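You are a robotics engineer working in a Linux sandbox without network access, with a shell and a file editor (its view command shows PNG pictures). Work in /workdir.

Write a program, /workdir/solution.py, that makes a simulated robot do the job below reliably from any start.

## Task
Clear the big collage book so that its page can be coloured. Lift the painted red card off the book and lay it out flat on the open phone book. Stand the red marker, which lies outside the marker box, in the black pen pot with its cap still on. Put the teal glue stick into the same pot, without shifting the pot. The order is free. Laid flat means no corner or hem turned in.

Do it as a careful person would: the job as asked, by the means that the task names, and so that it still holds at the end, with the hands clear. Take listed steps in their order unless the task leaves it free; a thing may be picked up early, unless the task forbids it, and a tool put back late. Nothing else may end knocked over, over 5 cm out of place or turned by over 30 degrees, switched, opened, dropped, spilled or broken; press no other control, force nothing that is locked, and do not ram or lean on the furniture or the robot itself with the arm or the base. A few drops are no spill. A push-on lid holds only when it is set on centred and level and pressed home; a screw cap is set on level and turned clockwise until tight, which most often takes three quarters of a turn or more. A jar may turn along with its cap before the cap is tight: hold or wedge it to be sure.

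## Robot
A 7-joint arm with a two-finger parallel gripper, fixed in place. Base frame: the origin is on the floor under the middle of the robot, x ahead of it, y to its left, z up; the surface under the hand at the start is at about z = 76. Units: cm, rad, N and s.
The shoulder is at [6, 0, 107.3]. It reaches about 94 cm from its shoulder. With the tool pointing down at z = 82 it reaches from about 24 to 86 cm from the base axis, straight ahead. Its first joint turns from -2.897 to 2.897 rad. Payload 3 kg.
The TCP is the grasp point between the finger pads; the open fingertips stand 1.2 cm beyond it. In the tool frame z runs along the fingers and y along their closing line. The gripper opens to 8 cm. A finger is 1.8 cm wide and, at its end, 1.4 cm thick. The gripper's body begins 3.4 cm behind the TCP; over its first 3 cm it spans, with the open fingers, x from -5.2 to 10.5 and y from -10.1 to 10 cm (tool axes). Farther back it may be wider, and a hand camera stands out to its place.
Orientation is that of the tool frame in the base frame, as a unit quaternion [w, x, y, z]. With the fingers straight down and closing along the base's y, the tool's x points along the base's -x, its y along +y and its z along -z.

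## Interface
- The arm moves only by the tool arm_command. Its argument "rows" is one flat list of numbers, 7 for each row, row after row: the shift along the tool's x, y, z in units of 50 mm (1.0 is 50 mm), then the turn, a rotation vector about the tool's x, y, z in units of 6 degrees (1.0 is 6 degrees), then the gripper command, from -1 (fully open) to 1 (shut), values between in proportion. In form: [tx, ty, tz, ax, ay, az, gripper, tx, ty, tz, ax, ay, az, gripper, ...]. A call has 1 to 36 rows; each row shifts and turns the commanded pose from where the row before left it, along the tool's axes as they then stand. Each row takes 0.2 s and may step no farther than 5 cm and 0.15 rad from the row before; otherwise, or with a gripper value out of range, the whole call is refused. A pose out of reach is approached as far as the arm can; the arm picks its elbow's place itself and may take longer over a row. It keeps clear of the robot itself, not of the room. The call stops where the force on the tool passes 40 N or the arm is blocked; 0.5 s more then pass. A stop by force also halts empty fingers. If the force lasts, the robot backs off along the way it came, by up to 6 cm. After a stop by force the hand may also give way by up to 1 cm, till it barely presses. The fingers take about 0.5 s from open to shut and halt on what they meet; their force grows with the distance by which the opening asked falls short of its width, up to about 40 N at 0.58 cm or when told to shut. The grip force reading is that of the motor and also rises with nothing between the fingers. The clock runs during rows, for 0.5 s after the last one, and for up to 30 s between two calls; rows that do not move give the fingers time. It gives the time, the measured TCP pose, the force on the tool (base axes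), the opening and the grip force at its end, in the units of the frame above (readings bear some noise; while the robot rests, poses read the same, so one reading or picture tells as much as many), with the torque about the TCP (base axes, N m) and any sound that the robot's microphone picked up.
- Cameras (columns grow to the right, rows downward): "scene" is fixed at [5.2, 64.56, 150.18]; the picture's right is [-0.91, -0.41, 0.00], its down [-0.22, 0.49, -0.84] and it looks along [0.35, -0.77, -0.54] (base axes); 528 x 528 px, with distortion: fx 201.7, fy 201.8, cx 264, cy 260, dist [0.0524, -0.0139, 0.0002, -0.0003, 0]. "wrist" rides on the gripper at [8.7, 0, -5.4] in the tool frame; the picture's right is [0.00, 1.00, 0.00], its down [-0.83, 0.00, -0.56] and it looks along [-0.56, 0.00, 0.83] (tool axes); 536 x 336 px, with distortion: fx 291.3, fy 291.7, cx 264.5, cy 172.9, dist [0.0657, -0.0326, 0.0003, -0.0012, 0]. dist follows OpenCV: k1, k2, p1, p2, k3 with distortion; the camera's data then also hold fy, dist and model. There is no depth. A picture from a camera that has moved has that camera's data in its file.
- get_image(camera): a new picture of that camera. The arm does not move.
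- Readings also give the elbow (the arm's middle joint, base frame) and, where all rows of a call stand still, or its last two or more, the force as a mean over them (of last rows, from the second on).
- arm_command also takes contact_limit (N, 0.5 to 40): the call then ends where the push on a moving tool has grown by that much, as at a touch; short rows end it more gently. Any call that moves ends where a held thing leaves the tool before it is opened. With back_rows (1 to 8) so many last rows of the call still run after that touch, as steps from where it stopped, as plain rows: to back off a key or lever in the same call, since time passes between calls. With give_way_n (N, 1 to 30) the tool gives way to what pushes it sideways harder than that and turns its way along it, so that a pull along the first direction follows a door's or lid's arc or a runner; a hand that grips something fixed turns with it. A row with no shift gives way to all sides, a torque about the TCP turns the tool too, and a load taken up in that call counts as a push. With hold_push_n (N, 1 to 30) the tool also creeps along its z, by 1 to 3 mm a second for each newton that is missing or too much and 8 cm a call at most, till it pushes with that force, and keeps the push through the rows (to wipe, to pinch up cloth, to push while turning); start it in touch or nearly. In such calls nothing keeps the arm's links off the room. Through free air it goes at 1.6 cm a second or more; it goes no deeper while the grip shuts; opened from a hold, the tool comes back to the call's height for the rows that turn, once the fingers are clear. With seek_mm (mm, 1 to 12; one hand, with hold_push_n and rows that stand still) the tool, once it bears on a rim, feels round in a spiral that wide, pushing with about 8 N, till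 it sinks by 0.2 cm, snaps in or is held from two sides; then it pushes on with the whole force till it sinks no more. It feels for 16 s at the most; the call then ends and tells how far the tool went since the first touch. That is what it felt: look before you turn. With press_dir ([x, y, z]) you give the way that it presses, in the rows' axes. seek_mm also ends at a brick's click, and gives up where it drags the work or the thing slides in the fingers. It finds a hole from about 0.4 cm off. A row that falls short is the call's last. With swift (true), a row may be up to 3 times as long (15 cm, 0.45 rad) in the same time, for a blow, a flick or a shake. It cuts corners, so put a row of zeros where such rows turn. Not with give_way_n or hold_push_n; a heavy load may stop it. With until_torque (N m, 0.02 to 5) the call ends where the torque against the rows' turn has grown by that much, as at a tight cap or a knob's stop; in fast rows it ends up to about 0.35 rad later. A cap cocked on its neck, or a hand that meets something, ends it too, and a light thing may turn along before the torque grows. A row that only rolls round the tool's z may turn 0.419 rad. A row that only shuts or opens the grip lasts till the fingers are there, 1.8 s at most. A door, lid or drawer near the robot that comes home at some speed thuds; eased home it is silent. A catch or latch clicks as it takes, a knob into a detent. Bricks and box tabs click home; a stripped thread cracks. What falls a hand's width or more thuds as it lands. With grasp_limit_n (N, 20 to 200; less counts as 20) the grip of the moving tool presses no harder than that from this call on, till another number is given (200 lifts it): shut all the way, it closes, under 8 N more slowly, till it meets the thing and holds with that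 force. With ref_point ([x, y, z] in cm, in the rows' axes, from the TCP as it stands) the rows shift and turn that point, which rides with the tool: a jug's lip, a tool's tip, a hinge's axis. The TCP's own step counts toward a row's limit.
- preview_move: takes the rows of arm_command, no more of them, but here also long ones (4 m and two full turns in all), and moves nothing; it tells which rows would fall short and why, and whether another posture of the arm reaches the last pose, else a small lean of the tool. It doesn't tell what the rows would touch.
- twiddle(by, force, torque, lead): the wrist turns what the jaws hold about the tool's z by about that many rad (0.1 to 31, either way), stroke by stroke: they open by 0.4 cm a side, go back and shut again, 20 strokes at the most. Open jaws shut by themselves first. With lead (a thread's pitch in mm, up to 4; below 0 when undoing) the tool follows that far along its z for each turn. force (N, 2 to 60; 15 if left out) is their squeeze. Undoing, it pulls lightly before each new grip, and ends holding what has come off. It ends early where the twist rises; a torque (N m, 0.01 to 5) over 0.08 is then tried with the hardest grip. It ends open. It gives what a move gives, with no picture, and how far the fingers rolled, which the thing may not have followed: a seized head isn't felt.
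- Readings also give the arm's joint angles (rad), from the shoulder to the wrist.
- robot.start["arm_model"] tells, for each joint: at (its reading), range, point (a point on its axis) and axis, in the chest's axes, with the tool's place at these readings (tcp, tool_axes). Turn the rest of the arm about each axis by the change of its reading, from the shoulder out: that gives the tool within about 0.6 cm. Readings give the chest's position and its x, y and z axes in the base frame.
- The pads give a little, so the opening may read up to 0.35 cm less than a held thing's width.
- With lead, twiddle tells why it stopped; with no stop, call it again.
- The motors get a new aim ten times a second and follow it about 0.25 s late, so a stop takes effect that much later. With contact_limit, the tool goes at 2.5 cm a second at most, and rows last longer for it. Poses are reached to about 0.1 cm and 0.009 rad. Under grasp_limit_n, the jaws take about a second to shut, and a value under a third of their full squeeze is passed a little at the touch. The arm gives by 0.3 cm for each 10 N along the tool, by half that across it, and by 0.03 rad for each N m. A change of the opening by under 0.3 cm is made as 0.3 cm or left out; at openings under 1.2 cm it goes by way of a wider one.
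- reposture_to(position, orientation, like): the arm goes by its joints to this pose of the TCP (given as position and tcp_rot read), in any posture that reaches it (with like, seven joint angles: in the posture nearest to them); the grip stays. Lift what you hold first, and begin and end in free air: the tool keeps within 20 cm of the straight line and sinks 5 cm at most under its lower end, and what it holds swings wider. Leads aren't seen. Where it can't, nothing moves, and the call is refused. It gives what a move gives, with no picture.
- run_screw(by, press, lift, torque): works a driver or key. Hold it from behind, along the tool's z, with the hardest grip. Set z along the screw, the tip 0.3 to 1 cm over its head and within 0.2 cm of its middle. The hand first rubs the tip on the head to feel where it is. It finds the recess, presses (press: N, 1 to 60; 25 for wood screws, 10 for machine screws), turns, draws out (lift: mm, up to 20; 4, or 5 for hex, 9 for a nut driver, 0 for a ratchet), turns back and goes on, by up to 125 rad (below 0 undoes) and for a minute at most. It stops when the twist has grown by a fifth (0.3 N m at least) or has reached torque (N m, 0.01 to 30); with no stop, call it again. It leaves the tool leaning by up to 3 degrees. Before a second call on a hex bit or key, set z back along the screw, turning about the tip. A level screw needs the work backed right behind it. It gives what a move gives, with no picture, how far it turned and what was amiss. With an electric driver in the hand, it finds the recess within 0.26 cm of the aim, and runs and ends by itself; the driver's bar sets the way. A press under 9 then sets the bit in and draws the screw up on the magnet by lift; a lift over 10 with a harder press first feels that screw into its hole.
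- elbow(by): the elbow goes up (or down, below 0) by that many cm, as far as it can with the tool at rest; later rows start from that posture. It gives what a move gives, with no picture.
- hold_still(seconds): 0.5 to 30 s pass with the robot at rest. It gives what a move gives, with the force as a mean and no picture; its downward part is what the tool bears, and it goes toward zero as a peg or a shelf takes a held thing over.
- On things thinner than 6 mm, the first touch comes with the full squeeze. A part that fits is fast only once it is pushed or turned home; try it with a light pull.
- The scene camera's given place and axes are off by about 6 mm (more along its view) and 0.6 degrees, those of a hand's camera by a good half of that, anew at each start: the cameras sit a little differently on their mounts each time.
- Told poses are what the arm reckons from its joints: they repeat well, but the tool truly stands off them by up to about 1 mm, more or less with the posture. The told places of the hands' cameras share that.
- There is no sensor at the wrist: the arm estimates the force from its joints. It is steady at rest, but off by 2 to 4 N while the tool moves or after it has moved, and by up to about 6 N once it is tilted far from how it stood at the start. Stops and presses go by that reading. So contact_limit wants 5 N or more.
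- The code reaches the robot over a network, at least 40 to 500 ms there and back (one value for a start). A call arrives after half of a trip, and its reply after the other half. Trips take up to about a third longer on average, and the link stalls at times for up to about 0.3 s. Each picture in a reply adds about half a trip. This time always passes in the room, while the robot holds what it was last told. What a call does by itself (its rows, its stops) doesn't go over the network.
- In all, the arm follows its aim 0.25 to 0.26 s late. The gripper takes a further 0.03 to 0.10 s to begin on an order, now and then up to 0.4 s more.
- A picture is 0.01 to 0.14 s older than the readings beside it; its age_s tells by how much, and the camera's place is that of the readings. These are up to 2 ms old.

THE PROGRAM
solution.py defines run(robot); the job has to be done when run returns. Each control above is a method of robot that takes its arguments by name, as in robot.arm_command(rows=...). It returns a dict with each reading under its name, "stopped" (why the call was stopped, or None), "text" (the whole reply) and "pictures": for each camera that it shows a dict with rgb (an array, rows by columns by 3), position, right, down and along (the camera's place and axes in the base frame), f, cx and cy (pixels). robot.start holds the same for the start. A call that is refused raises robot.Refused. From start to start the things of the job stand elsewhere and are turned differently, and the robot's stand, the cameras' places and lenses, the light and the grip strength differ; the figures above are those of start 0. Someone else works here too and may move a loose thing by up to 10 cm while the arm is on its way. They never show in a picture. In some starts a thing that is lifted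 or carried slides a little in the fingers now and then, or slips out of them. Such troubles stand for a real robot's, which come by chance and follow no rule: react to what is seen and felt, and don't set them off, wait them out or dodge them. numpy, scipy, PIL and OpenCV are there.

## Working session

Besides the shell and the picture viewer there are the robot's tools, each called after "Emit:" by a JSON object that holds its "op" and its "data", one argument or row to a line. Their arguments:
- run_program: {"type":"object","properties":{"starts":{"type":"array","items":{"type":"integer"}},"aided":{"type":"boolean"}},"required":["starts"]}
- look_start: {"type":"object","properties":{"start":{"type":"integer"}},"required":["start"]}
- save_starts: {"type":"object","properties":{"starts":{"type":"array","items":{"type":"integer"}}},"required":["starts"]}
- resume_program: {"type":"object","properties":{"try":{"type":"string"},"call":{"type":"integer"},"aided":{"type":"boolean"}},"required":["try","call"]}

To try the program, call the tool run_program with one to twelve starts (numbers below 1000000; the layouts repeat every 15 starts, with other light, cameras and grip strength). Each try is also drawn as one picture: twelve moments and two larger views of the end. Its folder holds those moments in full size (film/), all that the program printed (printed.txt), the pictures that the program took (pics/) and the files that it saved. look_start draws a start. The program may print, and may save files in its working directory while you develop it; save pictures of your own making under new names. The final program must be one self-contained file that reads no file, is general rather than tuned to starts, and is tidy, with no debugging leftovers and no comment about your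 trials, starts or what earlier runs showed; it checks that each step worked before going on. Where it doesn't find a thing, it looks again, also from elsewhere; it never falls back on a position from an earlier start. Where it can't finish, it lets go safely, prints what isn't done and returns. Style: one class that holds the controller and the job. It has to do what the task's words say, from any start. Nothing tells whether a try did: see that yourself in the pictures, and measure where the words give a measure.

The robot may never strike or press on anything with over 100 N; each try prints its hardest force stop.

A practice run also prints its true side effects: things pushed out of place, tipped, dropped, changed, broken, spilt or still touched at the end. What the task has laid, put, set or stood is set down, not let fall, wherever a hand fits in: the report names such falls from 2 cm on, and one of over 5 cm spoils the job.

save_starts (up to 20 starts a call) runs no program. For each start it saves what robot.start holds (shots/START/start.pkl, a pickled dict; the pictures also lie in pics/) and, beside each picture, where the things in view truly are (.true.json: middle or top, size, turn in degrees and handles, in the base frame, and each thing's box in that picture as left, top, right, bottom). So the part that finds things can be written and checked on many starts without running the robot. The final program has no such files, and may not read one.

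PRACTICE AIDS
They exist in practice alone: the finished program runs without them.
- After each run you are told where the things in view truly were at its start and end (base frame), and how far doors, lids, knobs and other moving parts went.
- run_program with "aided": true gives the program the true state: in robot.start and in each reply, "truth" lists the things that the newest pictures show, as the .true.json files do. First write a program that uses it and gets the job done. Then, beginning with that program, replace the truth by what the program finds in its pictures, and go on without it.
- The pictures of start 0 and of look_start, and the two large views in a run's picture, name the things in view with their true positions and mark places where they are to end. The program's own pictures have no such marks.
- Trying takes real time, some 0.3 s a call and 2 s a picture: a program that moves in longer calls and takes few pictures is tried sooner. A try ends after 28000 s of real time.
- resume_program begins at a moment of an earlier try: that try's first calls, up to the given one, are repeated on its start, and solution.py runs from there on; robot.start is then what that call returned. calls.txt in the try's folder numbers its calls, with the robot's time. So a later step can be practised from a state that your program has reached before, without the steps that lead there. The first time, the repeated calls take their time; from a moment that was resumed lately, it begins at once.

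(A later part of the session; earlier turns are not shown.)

View /workdir/dev/m.png

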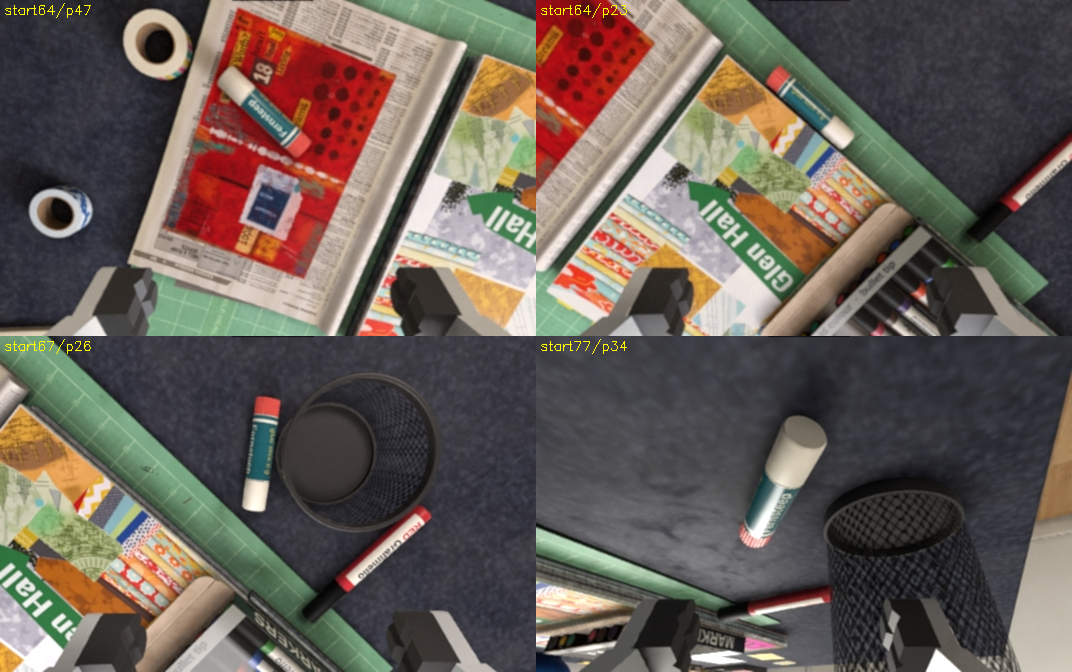

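```bash
cd /workdir; wc -l src/*; cat dev/build.sh; cat src/a_head.py src/a2_patterns.py src/b0_init.py
```

```text
   67 src/a2_patterns.py
   57 src/a_head.py
   19 src/b0_init.py
   56 src/b2_clear.py
  126 src/b_arm.py
   21 src/c_look.py
  184 src/d_see.py
  164 src/e_card.py
  378 src/f_sticks.py
 1072 total
#!/bin/bash
cd /workdir; cat src/a_head.py src/a2_patterns.py src/b0_init.py src/b_arm.py src/b2_clear.py src/c_look.py src/d_see.py src/e_card.py src/f_sticks.py > final.py
if [ "$1" = final ]; then cp final.py solution.py; else
(cat final.py; echo "TRACE='refine follow travel calibrate push_card plan_scoop lift_card lay_card card_is_laid plan_grasp plan_roll reposture lay_aside pick_stick plan_release glue_is_in marker_is_in in_hand behind_mesh enter_pot'.split()"; echo "def DEV(job): job.work()"; [ -n "$1" ] && cat dev/$1; cat dev/wrap.py) > solution.py; fi; python3 -m py_compile solution.py
"""Clears the collage book: the card onto the phone book, glue stick and marker into the pot.

Lengths are in cm and angles in degrees, unless they are joint angles. Places are in the base frame.
"""
import itertools

import cv2
import numpy as np
from scipy.spatial.transform import Rotation

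DESK = 76.0
DESK_COLOUR = np.array([40.5, 41.0, 47.5])
TRAVEL = DESK + 30.0
UP = np.array([0.0, 0.0, 1.0])

# The hand, in the tool frame. A block is its span in x, y and z.
OPEN = 8.0
TIP = 1.23
CAMERA = np.array([8.7, 0.0, -5.4])
SIGHT = 24.0
HALF_TURN = np.diag([-1.0, -1.0, 1.0])
BODY_BLOCKS = [((-2.5, 2.5), (-9.4, 9.4), (-5.0, -3.55)), ((-2.5, 2.5), (-10.4, 10.4), (-12.5, -5.0)),
               ((-5.2, -2.5), (-2.0, 2.0), (-9.0, -4.7)), ((7.3, 9.0), (-2.2, 2.2), (-9.0, -4.2)),
               ((9.0, 11.0), (-2.2, 2.2), (-9.0, -5.6)), ((2.5, 11.7), (-2.2, 2.2), (-12.0, -7.0)),
               ((-2.0, 2.0), (-10.0, 10.0), (-16.0, -12.5)), ((-4.5, 4.5), (-4.5, 4.5), (-20.0, -12.0))]
FOREARM_ROOM = 8.0

# Places to look from when a thing is sought: (distance from the base, bearing).
SURVEY = [(68, 25), (42, 30), (45, 58), (68, -2), (68, 52), (42, -5), (78, 15), (45, 85), (60, -35)]


def turn(axis, degrees):
    return Rotation.from_euler(axis, degrees, degrees=True).as_matrix()


def toward(heading):
    """The level unit vector of a heading."""
    return np.array([np.cos(np.radians(heading)), np.sin(np.radians(heading)), 0.0])


def heading_of(vector):
    return float(np.degrees(np.arctan2(vector[1], vector[0])))


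def wrapped(degrees):
    return (degrees + 180) % 360 - 180


def ramp(values, zero, one):
    return np.clip((values - zero) / (one - zero), 0, 1)


def tool(heading, pitch=0.0, roll=0.0):
    """Fingers down with the camera behind them; pitch swings them toward the heading."""
    return turn("z", heading) @ np.diag([-1.0, 1.0, -1.0]) @ turn("y", -pitch) @ turn("x", roll)


def both_sides(tint, start, end, inner, outer, weight=1.0):
    return [(tint, start, end, inner, outer, weight), (tint, start, end, -outer, -inner, weight)]


# How things look from above. A patch is (tint, from and to along the thing, from and to on its
# left, weight). The patches lie "height" over what the thing rests on, are looked at from
# "distance", and have to fit at "least" so well; a fit above "hint" is worth a closer look.
LOOKS = {
    "card": dict(height=0.05, distance=33, hint=0.57, least=0.72, patches=[
        ("red", -9.5, -0.8, -6.6, 6.6, 3), ("red", 0.8, 7.0, -6.6, -1.5, 2),
        ("not red", 1.6, 6.2, -0.4, 3.4, 2),
        ("red", -10.0, -9.4, -5.0, 7.0, 1), ("not red", -10.6, -10.0, -7.0, 7.0, 1),
        ("not red", 10.0, 10.6, -7.0, 7.0, 1),
        *both_sides("red", -10.0, 7.0, 6.5, 7.1), *both_sides("not red", -10.0, 7.0, 7.1, 7.7)]),
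    "collage book": dict(height=2.15, distance=34, hint=0.7, least=0.82, patches=[
        ("green", -2.5, -0.8, -11.0, 11.0, 2), ("green", -0.8, 0.0, -11.0, 11.0, 1),
        ("not green", 0.0, 0.8, -11.0, 11.0, 2), ("not pale", 1.0, 8.0, -10.0, 5.0, 2),
        ("not dark", 1.0, 8.0, -10.0, 5.0, 1), ("not green", 1.0, 8.0, -11.7, -10.7, 1),
        ("green", 1.0, 8.0, -12.4, -11.9, 1)]),
    "phone book": dict(height=1.0, distance=40, hint=0.62, least=0.78, patches=[
        ("pale", -9.8, 9.8, -13.4, 13.4, 5),
        ("pale", -10.3, -9.5, -13.4, 13.4, 1), ("not pale", -11.1, -10.3, -13.4, 13.4, 1),
        ("pale", 9.5, 10.3, -13.4, 13.4, 1), ("not pale", 10.3, 11.1, -13.4, 13.4, 1),
        *both_sides("pale", -9.8, 9.8, 13.1, 13.9), *both_sides("not pale", -9.8, 9.8, 13.9, 14.7)]),
    "glue stick": dict(height=1.15, distance=25, hint=0.55, least=0.65, patches=[
        ("red", -4.3, -3.3, -0.8, 0.8, 2), ("teal", -2.4, 1.7, -0.9, 0.9, 4),
        ("pale", 1.8, 4.2, -0.8, 0.8, 2), ("not red", -5.0, -4.4, -0.8, 0.8, 0.5),
        *both_sides("not teal", -2.4, 1.7, 0.9, 1.5, 0.5)]),
    "marker": dict(height=0.9, distance=28, hint=0.7, least=0.78, patches=[
        ("red", 6.1, 6.9, -0.6, 0.6, 2), ("red", -2.7, -2.0, -0.6, 0.6, 2),
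        ("red or pale", -2.7, 6.9, -0.8, 0.8, 3), ("black", -6.6, -2.9, -0.6, 0.6, 3),
        ("not red", 7.0, 7.7, -0.6, 0.6, 1), *both_sides("not black", -6.6, -2.9, 1.1, 1.9),
        *both_sides("not red", -2.7, 6.9, 1.1, 1.9),
        *both_sides("not red or pale", -2.7, 6.9, 0.9, 1.5)]),
    "pot": dict(height=0.4, distance=32, hint=0.3, least=0.45),
}

# What the hand has to keep clear of: (from and to along the thing, from and to on its left, top).
# The collage book is measured from the middle of its page's near edge. Its other half bears the
# marker box, whose lid reaches over the hinge.
BLOCKS = {
    "collage book": [(-0.2, 30.0, -12.0, 6.3, 2.15), (-0.6, 20.0, 6.3, 26.5, 4.4),
                     (-0.6, 30.0, 6.3, 36.0, 2.15)],
    "phone book": [(-10.4, 10.4, -14.2, 14.2, 1.0), (-10.4, -8.3, -14.2, 14.2, 1.7)],
    "glue stick": [(-4.4, 4.4, -1.0, 1.0, 2.3)],
    "marker": [(-6.9, 6.9, -0.8, 0.8, 1.9)],
}
BOOKS = ("collage book", "phone book")
PAGE = DESK + 2.15
PHONE_PAGE = DESK + 1.0
PHONE_PAGE_SIZE, SPINE_WIDTH = np.array([18.6, 27.8]), 2.0
CARD_SIZE = np.array([20.0, 14.2])
OVERHANG = 3.6
POT_RADIUS, POT_WALL, POT_HEIGHT, POT_FLOOR = 4.0, 0.4, 9.8, 0.4
HOVER = POT_HEIGHT + 2.0

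# A stick's heading points to the end that is to go down. A grip is (place along the stick,
# 1 if that end goes down and -1 if the other does, how much it is shunned).
STICKS = {
    "glue stick": dict(radius=1.0, half=4.35, lean=42, grips=[(-2.3, 1, 0), (2.7, -1, 30)]),
    "marker": dict(radius=0.75, half=6.9, lean=35,
                   grips=[(-3.8, 1, 0), (-4.6, 1, 2), (-5.4, 1, 4), (-1.2, 1, 22), (5.0, -1, 55)]),
}
# A stick is neither pushed nor laid nearer than this to the robot, as the desk's edge is on that side.
NEAREST = 33.0


class Job:
    """The arm's controller, what it sees, and the job."""

    def __init__(self, robot):
        self.robot = robot
        self.note(robot.start)
        self.aim = self.position, self.rotation
        self.opening = OPEN
        self.model = {key: np.array(value, float) for key, value in robot.start["arm_model"].items()}
        self.chest = np.array(robot.start["chest position"], float)
        self.body = np.vstack([self.skin(block, 0.6) for block in BODY_BLOCKS])
        self.camera_error = np.zeros(2)
        self.gains = self.white_balance(robot.start["pictures"]["wrist"]["rgb"])
        self.picture = None
        self.glimpses = {}
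        self.places = {}
        self.grasps_tried = []
        self.held = None
```

```bash
cd /workdir; cat src/b_arm.py src/b2_clear.py
```

```text
    # ---------------------------------------------------------------- the arm

    def note(self, reply):
        w, x, y, z = reply["tcp_rot"]
        self.position = np.array(reply["position"], float)
        self.rotation = Rotation.from_quat([x, y, z, w]).as_matrix()
        self.width = reply["gripper_width"]
        self.joints = np.array(reply["joint angles"], float)

    def follow(self, poses, step=4.0, swing=0.14, **options):
        """Goes through poses (place, rotation, opening) and tells whether it got to the last."""
        rows, aims = [], []
        place, rotation = self.aim
        for goal, goal_rotation, opening in poses:
            spin = Rotation.from_matrix(rotation.T @ goal_rotation).as_rotvec()
            shift = goal - place
            count = int(max(np.linalg.norm(shift) / step, np.linalg.norm(spin) / swing)) + 1
            for _ in range(count):
                rows.append([*(rotation.T @ shift / count / 5), *(np.degrees(spin) / count / 6),
                             1 - opening / 4])
                place = place + shift / count
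                rotation = rotation @ Rotation.from_rotvec(spin / count).as_matrix()
                aims.append((place, rotation))
            self.opening = opening
        for first in range(0, len(rows), 36):
            batch = rows[first:first + 36]
            reply = self.robot.arm_command(rows=np.ravel(batch).tolist(), **options)
            self.note(reply)
            self.aim = aims[first + len(batch) - 1]
            arrived = not reply["stopped"] and self.is_at(*self.aim)
            if not arrived or "hold_push_n" in options:
                self.aim = self.position, self.rotation
            if not arrived:
                return False
        return True

    def is_at(self, place, rotation):
        askew = Rotation.from_matrix(self.rotation.T @ rotation).magnitude()
        return np.linalg.norm(self.position - place) < 0.8 and askew < 0.06

    def move(self, place, rotation=None, **options):
        rotation = self.aim[1] if rotation is None else rotation
        return self.follow([(np.array(place, float), rotation, self.opening)], **options)

    def shift(self, by, **options):
        return self.move(self.aim[0] + by, **options)

    def set_jaws(self, opening, rows=3):
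        """Opens or shuts the jaws evenly over so many rows."""
        start = self.width if opening > self.width else opening
        stages = np.linspace(start, opening, rows + 1)[1:]
        return self.follow([(*self.aim, stage) for stage in stages])

    def touch_down(self, lowest):
        """Sinks slowly to that height at most, and tells whether it met something."""
        return not self.move([*self.aim[0][:2], lowest], step=0.1, contact_limit=5)

    def rise(self):
        if self.aim[0][2] < TRAVEL - 1:
            self.move([*self.aim[0][:2], TRAVEL])

    def reposture(self, place, rotation, posture):
        """Goes to a pose by the joints, and tells whether the robot found a way."""
        x, y, z, w = Rotation.from_matrix(rotation).as_quat().tolist()
        try:
            self.note(self.robot.reposture_to(position=place.tolist(), orientation=[w, x, y, z],
                                              like=posture.tolist()))
        except self.robot.Refused:
            return False
        self.aim = self.position, self.rotation
        return True

    def travel(self, place, rotation, posture):
        """Goes to a pose from above, with the arm near the given posture."""
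        self.rise()
        for height in TRAVEL - np.arange(0, 10, 3):
            above = np.array([*place[:2], max(place[2], height)])
            if self.posture(above, rotation)[1] > 0.05:
                break
        if not self.reposture(above, rotation, posture):
            bearing = heading_of(self.position + place)
            easy = toward(bearing) * 55 + UP * TRAVEL, tool(bearing)
            self.reposture(*easy, self.posture(*easy)[0])
            if not self.reposture(above, rotation, posture):
                self.move(above, rotation)
        return self.is_at(above, rotation) and self.move(place, rotation)

    def forward(self, angles):
        """For each set of joint angles: the joints' places and axes, the TCP and its rotation."""
        rotation = np.tile(np.eye(3), (len(angles), 1, 1))
        origin = np.tile(self.chest, (len(angles), 1))
        places, axes = [], []
        for joint, (point, axis) in enumerate(zip(self.model["point"], self.model["axis"])):
            places.append(origin + rotation @ point)
            axes.append(rotation @ axis)
            change = angles[:, joint] - self.model["at"][joint]
            rotation = rotation @ Rotation.from_rotvec(np.outer(change, axis)).as_matrix()
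            origin = places[-1] - rotation @ point
        return (np.stack(places, 1), np.stack(axes, 1), origin + rotation @ self.model["tcp"],
                rotation @ self.model["tool_axes"].T)

    def posture(self, place, rotation):
        """The joint angles for a pose that keep farthest from the limits, and how far that is."""
        low, high = self.model["range"].T.copy()
        low[3], low[5] = 0.7, 0.0
        low[2], high[2] = -1.2, 1.2
        bearing = np.radians(heading_of(place))
        angles = np.array([[bearing, 0.3, 0.0, 2.0, forearm, 1.0, wrist]
                           for forearm in (-1.6, 0.0, 1.6) for wrist in (-2.4, -0.8, 0.8)])
        for tries_left in range(50, 0, -1):
            places, axes, tcp, reached = self.forward(angles)
            spin = Rotation.from_matrix(rotation @ reached.transpose(0, 2, 1)).as_rotvec()
            error = np.hstack([(place - tcp) / 30, spin])[..., None]
            motion = np.concatenate([np.cross(axes, tcp[:, None] - places) / 30, axes], 2)
            jacobian = motion.transpose(0, 2, 1)
            inverse = motion @ np.linalg.inv(jacobian @ motion + 1e-4 * np.eye(6))
            inward = np.exp(np.minimum(low - angles, 0) / 0.2) - np.exp(np.minimum(angles - high, 0) / 0.2)
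            inward[:, 2] -= 0.2 * angles[:, 2]
            inward = inward[..., None] * (0.5 if tries_left > 6 else 0.0)
            change = (inward + inverse @ (error - jacobian @ inward))[..., 0]
            angles += change * (0.3 / np.maximum(np.abs(change).max(1, keepdims=True), 0.3))
        spare = np.minimum(angles - low, high - angles).min(1)
        spare[np.abs(error).max((1, 2)) > 5e-3] = -1.0
        best = np.argmax(np.minimum(spare, 0.5) - 0.01 * np.abs(angles - self.joints).sum(1))
        return angles[best], spare[best]

    # ---------------------------------------------------------------- room for the hand

    @staticmethod
    def skin(block, spacing):
        """Points on the faces of a block."""
        lines = [np.linspace(low, high, int((high - low) / spacing) + 2) for low, high in block]
        points = np.stack(np.meshgrid(*lines), -1).reshape(-1, 3)
        return points[(points[..., None] == np.array(block)).any((1, 2))]

    @staticmethod
    def fingers(opening):
        """Points on the fingers, which grow thicker behind their pads."""
        x, across, z = Job.skin(((-0.95, 0.95), (0.0, 1.0), (-3.55, TIP)), 0.25).T
        y = opening / 2 + across * np.clip(1.4 - 0.65 * (z + 0.1), 1.4, 2.8)
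        return np.vstack([np.stack([x, y, z], 1), np.stack([x, -y, z], 1)])

    def local(self, name, points):
        """Points in the frame of a thing: along it, to its left, and over what it rests on."""
        place, heading = self.places[name]
        return (points - place + UP * LOOKS[name]["height"]) @ turn("z", heading)

    def ground(self, points):
        """The height of what lies under a point, or under each of many."""
        height = 0.0 * points[..., 0]
        for name in set(BOOKS) & set(self.places):
            u, v, _ = self.local(name, points).T
            for u0, u1, v0, v1, top in BLOCKS[name]:
                height = np.maximum(height, top * ((u0 < u) & (u < u1) & (v0 < v) & (v < v1)))
        return DESK + height

    def room(self, points, names):
        """The least distance between points and the named things, as far as they are known."""
        gaps = [np.inf]
        for name in set(names) & set(self.places) - {"card"}:
            u, v, height = self.local(name, points).T
            if name == "pot":
                aside = np.abs(np.hypot(u, v) - POT_RADIUS + POT_WALL / 2) - POT_WALL / 2
                gaps.append(np.hypot(np.maximum(aside, 0), np.maximum(height - POT_HEIGHT, 0)).min())
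                continue
            for u0, u1, v0, v1, top in BLOCKS[name]:
                beyond = [u - np.clip(u, u0, u1), v - np.clip(v, v0, v1), np.maximum(height - top, 0)]
                gaps.append(np.linalg.norm(beyond, axis=0).min())
        return min(gaps)

    def body_room(self, place, rotation, names):
        points = place + self.body @ rotation.T
        return min(self.room(points, names), points[:, 2].min() - DESK)

    def safe_posture(self, place, rotation, spare=0.2):
        """A posture for a pose in which the forearm and wrist are clear of things, or None."""
        posture, left = self.posture(place, rotation)
        joints = self.forward(posture[None])[0][0]
        forearm = np.linspace(joints[3], joints[4], 12)
        clear = min(self.room(forearm, self.places), forearm[:, 2].min() - DESK) > FOREARM_ROOM
        return posture if clear and left > spare else None
```

```bash
cd /workdir; cat src/f_sticks.py
```

```text
    # ---------------------------------------------------------------- the glue stick and the marker

    @staticmethod
    def on_tips(point, heading, lean):
        """The pose with the fingertips level with a point, and the fingers leaning toward a heading."""
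        tips = TIP * np.cos(np.radians(lean)) + 0.9 * np.sin(np.radians(abs(lean)))
        return point + UP * tips, tool(heading + 180, -lean)

    def grasp_pose(self, name, along, down, lean, skew):
        """The fingers on a lying stick, leaning toward the end that is to go down."""
        centre, heading = self.places[name]
        grip = centre + toward(heading) * along
        grip[2] = max(self.ground(centre), self.ground(grip))
        return self.on_tips(grip, heading + 90 - 90 * down + skew, lean)

    def fitting_grasps(self, name, grasps):
        """Those of the grasps that are untried and have room, each with its cost and opening."""
        radius, half = STICKS[name]["radius"], STICKS[name]["half"]
        centre, heading = self.places[name]
        others = set(self.places) - {name}
        for cost, along, down, lean, skew in grasps:
            place, rotation = self.grasp_pose(name, along, down, lean, skew)
            if any(np.linalg.norm(place - old) < 1.0 and np.linalg.norm(rotation - old_rotation) < 0.5
                   for old, old_rotation in self.grasps_tried):
                continue
            # Fingers that come at a skew turn the stick as they shut.
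            turned = np.outer(np.linspace(-half, half, 12) - along, toward(heading + skew))
            if skew and self.room(centre + toward(heading) * along + turned, others) < radius - 0.1:
                continue
            to_books = self.body_room(place, rotation, others - {"pot"})
            to_pot = self.room(place + self.body @ rotation.T, ["pot"])
            if to_books < 0.15 or to_pot < 0.4:
                continue
            cost += 30 * (max(0.5 - to_books, 0) + max(0.9 - to_pot, 0))
            for play in np.array([2.2, 1.3]) + abs(skew) / 11:
                fingers = place + self.fingers(2 * radius + play + 0.3) @ rotation.T
                propped = max((self.ground(fingers) - fingers[:, 2]).max() - 0.2, 0)
                if propped < 1.0 and self.room(fingers, set(self.places) - set(BOOKS)) > 0.3:
                    yield cost + 60 * propped - 4 * play, 2 * radius + play, (along, down, lean, skew)

    def plan_grasp(self, name):
        """A grasp that leads into the pot, the more lean the better, or else any grasp; or None."""
        stick = STICKS[name]
        proper = [(shunned - lean, along, down, lean, 0) for along, down, shunned in stick["grips"]
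                  for lean in range(stick["lean"], -1, -2)]
        makeshift = [(abs(skew) + 3 * along * down + abs(lean - 20) / 2, along, down, lean, skew)
                     for along in np.linspace(-0.7, 0.7, 5) * stick["half"] for down in (1, -1)
                     for lean in (-22, 0, 15, 30, 42) for skew in (0, -20, 20, -40, 40)]
        for grasps in (proper, makeshift):
            for _, opening, grasp in sorted(self.fitting_grasps(name, grasps)):
                place, rotation = self.grasp_pose(name, *grasp)
                posture = self.safe_posture(place, rotation, 0.12)
                if posture is not None and self.posture(place + UP * 16, rotation)[1] > 0.05:
                    return grasp, opening, posture
        return None

    def plan_roll(self, name):
        """A stroke over a stick toward its roomier side: first and last place, rotation, posture."""
        radius, half = STICKS[name]["radius"], STICKS[name]["half"]
        centre, heading = self.places[name]
        others = set(self.places) - {name}
        axis = centre + np.outer(np.linspace(-half, half, 12), toward(heading))

        def gain(way):
            rolled = axis + way * 2
            outlying = max(np.linalg.norm(rolled[:, :2], axis=1).mean() - 80, 0)
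            return (np.interp(self.room(rolled, others), [0, radius, 3], [-8, 0, 2])
                    + min(self.room(rolled, ["pot"]), 11) / 4 - outlying / 4)

        way = max(toward(heading + 90), toward(heading - 90), key=gain)
        strokes = itertools.product((0, -0.35, 0.35, -0.7, 0.7), (0, 20, -22, 42), range(0, 360, 15))
        for along, lean, swing in strokes:
            top = centre + toward(heading) * along * half
            top[2] = self.ground(centre) + 2 * radius
            place, rotation = self.on_tips(top, heading + swing, lean)
            fingers = self.fingers(0) @ rotation.T
            tips = fingers[fingers[:, 2] < fingers[:, 2].min() + 0.05]
            start = place - (tips.mean(0) * [1, 1, 0] + way * 0.5)
            path = np.linspace(start, start + way * 4.5, 3)
            if all(self.body_room(at - UP * 0.5, rotation, others) > 0.4
                   and self.room(at + fingers, others - set(BOOKS)) > 0.15 for at in path):
                posture = self.safe_posture(start, rotation, 0.12)
                if posture is not None and self.posture(start + UP * 16, rotation)[1] > 0.05:
                    return start, path[-1], rotation, posture
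        raise RuntimeError(f"there is no room to take the {name}")

    def roll(self, name):
        """Rolls a stick under the shut fingertips, away from where it cannot be taken."""
        start, end, rotation, posture = self.plan_roll(name)
        self.set_jaws(0)
        if self.travel(start + UP * 7, rotation, posture) and self.move(start + UP, contact_limit=6):
            self.touch_down(start[2] - 0.5)
            self.move([*end[:2], self.position[2]], rotation, step=0.15, hold_push_n=3,
                      press_dir=(rotation.T @ -UP).tolist())
        self.let_go()

    def holds_stick(self, name):
        return abs(self.width - 2 * STICKS[name]["radius"] + 0.1) < 0.4

    def check_hold(self, name):
        """Ends the step if the stick is gone, and has it sought under the hand first."""
        if not self.holds_stick(name):
            self.glimpses[name] = 0.0, self.position, 0.0
            raise RuntimeError(f"the {name} slipped out of the fingers")

    def pick_stick(self, name):
        """Takes a stick; returns a picture of it in the hand, its foot and its direction there."""
        stick = STICKS[name]
        for _ in range(4):
            self.find(name)
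            plan = self.plan_grasp(name)
            if plan:
                break
            self.roll(name)
        else:
            raise RuntimeError(f"the {name} does not come free")
        grasp, opening, posture = plan
        place, rotation = self.grasp_pose(name, *grasp)
        self.grasps_tried.append((place, rotation))
        self.set_jaws(opening)
        if not self.travel(place + UP * 7, rotation, posture):
            raise RuntimeError(f"the {name} is out of reach")
        if not self.confirm(name):
            raise RuntimeError(f"the {name} has been moved")
        place, rotation = self.grasp_pose(name, *grasp)
        self.move(place + UP * 6, rotation)
        if not self.move(place + UP * 1.2, contact_limit=8):
            raise RuntimeError(f"the fingers met something beside the {name}")
        self.touch_down(place[2] - 0.6)
        self.move(self.position + UP * 0.15, rotation)
        self.set_jaws(0)
        if not self.holds_stick(name):
            raise RuntimeError(f"the fingers missed the {name}")
        along, down, lean, skew = grasp
        self.held = name, lean
        centre, heading = self.places.pop(name)
        direction = toward(heading + skew) * down
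        height = self.ground(centre) + stick["radius"] + min(self.position[2] - place[2], 0.3)
        foot = np.array([*place[:2], height]) + direction * (stick["half"] - along * down) - self.position
        taken = self.snap(), rotation.T @ foot * [1, 0, 1], rotation.T @ direction
        # The way up leads inward, so that a stick that falls stays within reach.
        inward = np.array([*place[:2] * min(68 / np.hypot(*place[:2]), 1), DESK + 17])
        if not (self.shift(UP * 4, step=1.0) and self.move(inward)):
            self.check_hold(name)
        self.rise()
        return taken

    @staticmethod
    def front(name, foot, direction):
        """Points on the side of a held stick that faces the camera."""
        side = np.array([0.0, 1.0, 0.0])
        angles = np.radians(np.arange(-50, 51, 12.5))[:, None]
        ring = np.cos(angles) * np.cross(side, direction) + np.sin(angles) * side
        axis = foot - np.arange(0.5, foot @ direction - 0.3, 0.07)[:, None] * direction
        return (axis[:, None] + ring * STICKS[name]["radius"]).reshape(-1, 3)

    def print_at(self, picture, points, blur, depth):
        """The detail that a picture shows at rows of points in the tool frame, NaN where unseen."""
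        detail = (cv2.GaussianBlur(picture["logs"], (0, 0), blur)
                  - cv2.GaussianBlur(picture["logs"], (0, 0), blur, sigmaY=depth))
        place, rotation = picture["hand"]
        columns, rows = self.pixels(picture, place + points @ rotation.T)
        return cv2.remap(detail, columns, rows, cv2.INTER_LINEAR, borderValue=(np.nan,) * 3)

    def in_hand(self, name, picture, first, foot, direction):
        """The held stick's foot and direction, by where its print has gone since it was taken."""
        self.check_hold(name)
        points = self.front(name, foot, direction)
        points = points[np.isfinite(self.print_at(first, points[None], 1, 2)[0, :, 0])]
        best = np.zeros(3)
        for blur, spans in ((4.0, [(-25, 70, 39), (-2, 2, 27), (-0.6, 0.6, 5)]),
                            (1.5, [(-4, 4, 9), (-0.2, 0.2, 11), (-0.3, 0.3, 9)])):
            slips = best + list(itertools.product(*(np.linspace(*span) for span in spans)))
            pivots = turn("y", -slips[:, :1])
            shifts = slips[:, 1:] @ [direction, np.cross([0, 1, 0], direction)]
            then = self.print_at(first, points[None], blur, 14).ravel()
            now = self.print_at(picture, (points + shifts[:, None]) @ pivots.transpose(0, 2, 1), blur, 14)
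            now = np.nan_to_num(now).reshape(len(slips), -1)
            fits = now @ then / (np.linalg.norm(now, axis=1) * np.linalg.norm(then) + 1e-6)
            index = np.argmax(fits - 0.15 * slips[:, 2] ** 2)
            best = slips[index]
        if fits[index] < 0.4:
            raise RuntimeError(f"the {name} has twisted in the fingers")
        return pivots[index] @ (foot + shifts[index]), pivots[index] @ direction

    def behind_mesh(self, name, before, foot, direction):
        """Whether the pot's wire mesh has come in front of the held stick since a picture."""
        points = self.front(name, foot, direction)
        points = points[None, points @ direction > 2.5]
        then, now = (self.print_at(picture, points, 1.5, 6).mean(2) for picture in (before, self.snap()))
        then, now = then[np.isfinite(then + now)], now[np.isfinite(then + now)]
        return np.median(np.abs(now - then * (then @ now) / (then @ then))) > 0.045

    def ways_in(self, name, foot, direction):
        """Poses at heading 0 with the foot low in the pot and the hand clear of it, with a cost."""
        radius = STICKS[name]["radius"]
        pot = self.places["pot"][0]
        upright = np.degrees(np.arctan2(direction[0], direction[2]))
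        for tilt in (8, 13, 18, 23):
            rotation = tool(0, upright - tilt)
            shaft = np.outer(np.linspace(-0.3, -2 * STICKS[name]["half"], 25), rotation @ direction)
            hand = (np.vstack([self.fingers(2 * radius + 0.5), self.body]) - foot) @ rotation.T
            for ahead, aside in itertools.product(np.arange(-2.2, 1.0, 0.4), (-1.4, 0.0, 1.4)):
                for drop in np.arange(0.2, 4.1, 0.2):
                    low = pot + [ahead, aside, drop + radius * np.sin(np.radians(tilt))]
                    play = self.room(low + shaft, ["pot"]) - radius
                    if play < 0.35:
                        break
                    room = self.room(low + hand, ["pot"])
                    if room > 0.4:
                        cost = drop + 2 * max(0.9 - play, 0) + max(1.0 - room, 0) / 2 + tilt / 40
                        yield cost, low - pot - rotation @ foot, rotation, low - pot + shaft
                        break

    def plan_release(self, name, foot, direction, inside, tried):
        """The best way into the pot, clear of what stands in it and round it, from a side not tried."""
        pot = self.places["pot"][0]
        headings = [way for way in range(0, 360, 15) if all(abs(wrapped(way - old)) > 35 for old in tried)]
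        poses = []
        for cost, offset, rotation, shaft in self.ways_in(name, foot, direction):
            for heading in headings:
                spin, crowding = turn("z", heading), 0.0
                if inside is not None:
                    apart = (pot + shaft @ spin.T)[:, None] - inside
                    apart[..., 2] = np.maximum(apart[..., 2], 0)
                    gap = np.linalg.norm(apart, axis=2).min() - sum(s["radius"] for s in STICKS.values())
                    crowding = 3 * max(0.9 - gap, 0)
                awkward = abs(abs(wrapped(heading - heading_of(pot))) - 70) / 300
                poses.append((cost + crowding + awkward, heading, pot + spin @ offset, spin @ rotation))
        refused = []
        for _, heading, place, rotation in sorted(poses, key=lambda pose: pose[0]):
            if refused.count(heading) < 4:
                if self.body_room(place, rotation, set(self.places) - {"pot"}) > 1.0:
                    posture = self.safe_posture(place, rotation, 0.25)
                    if posture is not None and self.posture(place + UP * HOVER, rotation)[1] > 0.2:
                        return heading, place, rotation, posture
                refused.append(heading)
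        raise RuntimeError(f"there is no room to put the {name} into the pot")

    def enter_pot(self, name, taken, inside, tried):
        """Lowers the held stick into the pot and tells whether it is in there."""
        if tried:
            self.find("pot")
        foot, direction = self.in_hand(name, self.snap(), *taken)
        heading, place, rotation, posture = self.plan_release(name, foot, direction, inside, tried)
        if self.travel(place + UP * HOVER, rotation, posture):
            picture = self.snap()
            if np.linalg.norm(self.in_hand(name, picture, *taken)[0] - foot) > 0.9:
                return False
            if self.move(place + UP * 5, contact_limit=6):
                self.move(place, step=0.3, contact_limit=6)
            if not self.holds_stick(name):
                return True
            if self.position[2] < place[2] + 1.5 and self.behind_mesh(name, picture, foot, direction):
                return True
        self.check_hold(name)
        tried.append(heading)
        self.rise()
        return False

    def pot_stick(self, name):
        self.find("pot")
        inside = self.glue_in_pot() if name == "marker" else None
        taken, tried = self.pick_stick(name), []
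        if not any(self.ways_in(name, *taken[1:])):
            raise RuntimeError(f"the {name} is not held near enough to an end")
        if not any(self.enter_pot(name, taken, inside, tried) for _ in range(5)):
            raise RuntimeError(f"something is in the way of the {name}")
        self.set_jaws(2 * STICKS[name]["radius"] + 0.5, rows=4)
        self.shift(UP * 2.5, step=0.5)
        self.set_jaws(2 * STICKS[name]["radius"] + 2)
        self.shift(UP * 3 - self.rotation[:, 2] * 2, step=1.0)

    def seen_in_pot(self, picture, tint, height, radius):
        """Where a tint shows inside the pot, taken to lie at that height over its floor."""
        centre, cells = self.places["pot"][0] + UP * height, int(radius / 0.1)
        view = self.top_view(picture, [tint], centre, 0, (cells, cells), 0.1)[tint]
        offsets = (np.argwhere(view > 0.5) - cells) * 0.1
        return centre + np.c_[offsets, np.zeros(len(offsets))][np.hypot(*offsets.T) < radius]

    def glue_in_pot(self):
        """Points along the glue stick as the last picture of the pot shows it in there, or None."""
        cap, body, knob = (self.seen_in_pot(self.picture, *part) for part in
                           (("pale", 1.5, 3.4), ("teal", 4.5, 3.4), ("red", 8.0, 3.7)))
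        if len(body) + len(knob) < 80:
            return None
        parts = [np.median(part, 0) for part in (cap, body, knob) if len(part) > 30]
        floor = self.places["pot"][0][2]
        return np.linspace([*parts[0][:2], floor + 0.8], [*parts[-1][:2], floor + 8.0], 15)

    def side_views(self):
        """Pictures of the pot from one side and then from the other."""
        for aside in (13, -13):
            yield self.look(self.places["pot"][0], LOOKS["pot"]["distance"], aside=aside)

    def glue_is_in(self):
        self.find("pot")
        return any(len(self.seen_in_pot(picture, "teal", 5.5, 3.4)) > 60
                   for picture in itertools.chain([self.picture], self.side_views()))

    def marker_is_in(self):
        """Whether two views agree on a red end that stands well over the pot's rim."""
        pot, _ = self.find("pot")
        for side in self.side_views():
            for height in np.arange(11.5, 14.6, 0.5):
                reds = [self.top_view(picture, ["red"], pot + UP * height, 0, (60, 60), 0.1)["red"]
                        for picture in (self.picture, side)]
                if (np.minimum(*reds) > 0.5).sum() > 20:
                    return True
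        return False

    # ---------------------------------------------------------------- the job

    def lay_aside(self, name, lean):
        """Sets the held stick down on a part of the desk that has room all round."""
        spots = [np.array([NEAREST + 6, y, DESK]) for y in range(-14, 47, 4)]
        spot = max(spots, key=lambda at: min(self.room(at[None], self.places), 12) - abs(at[1] - 28) / 100)
        place, rotation = self.on_tips(spot, heading_of(spot), lean)
        self.glimpses[name] = 0.0, spot, 0.0
        self.travel(place + UP * 8, rotation, self.posture(place, rotation)[0])
        if self.holds_stick(name):
            self.move([*self.aim[0][:2], place[2] + 0.15], step=0.4, contact_limit=6)

    def let_go(self):
        """Lays down a stick that is still held, and takes the hand clear."""
        if self.opening == 0 and self.width > 0.6 and self.held:
            self.lay_aside(*self.held)
        if self.opening == 0:
            self.set_jaws(self.width + 2, rows=4)
        self.held = None
        self.rise()
        self.set_jaws(OPEN)

    def attempt(self, step, is_done):
        """Does a step until it is seen to be done; returns what went wrong, or None."""
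        trouble = None
        for _ in range(10):
            try:
                step()
                trouble = "it did not come to lie where it should"
            except (RuntimeError, self.robot.Refused) as error:
                trouble = str(error)
            self.let_go()
            if self.is_seen(is_done):
                return None
        return trouble

    def is_seen(self, check):
        try:
            return check()
        except (RuntimeError, self.robot.Refused):
            return False

    def prepare(self):
        """Looks round, so that the things near the books are known before the hand goes down."""
        self.set_jaws(OPEN)
        for view in SURVEY[:3]:
            self.survey(*view)
        self.is_seen(self.calibrate)
        self.is_seen(lambda: self.find("marker"))

    def work(self):
        self.prepare()
        card = self.attempt(self.move_card, self.card_is_laid)
        glue = self.attempt(lambda: self.pot_stick("glue stick"), self.glue_is_in)
        marker = self.attempt(lambda: self.pot_stick("marker"), self.marker_is_in)
        if not card and not self.is_seen(self.card_is_laid):
            card = self.attempt(self.move_card, self.card_is_laid)
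        self.rise()
        for trouble, failure in ((card, "the card is not laid out on the phone book"),
                                 (glue, "the glue stick is not in the pot"),
                                 (marker, "the marker is not in the pot")):
            if trouble:
                print(f"Not done: {failure}; {trouble}.")


def run(robot):
    Job(robot).work()
```

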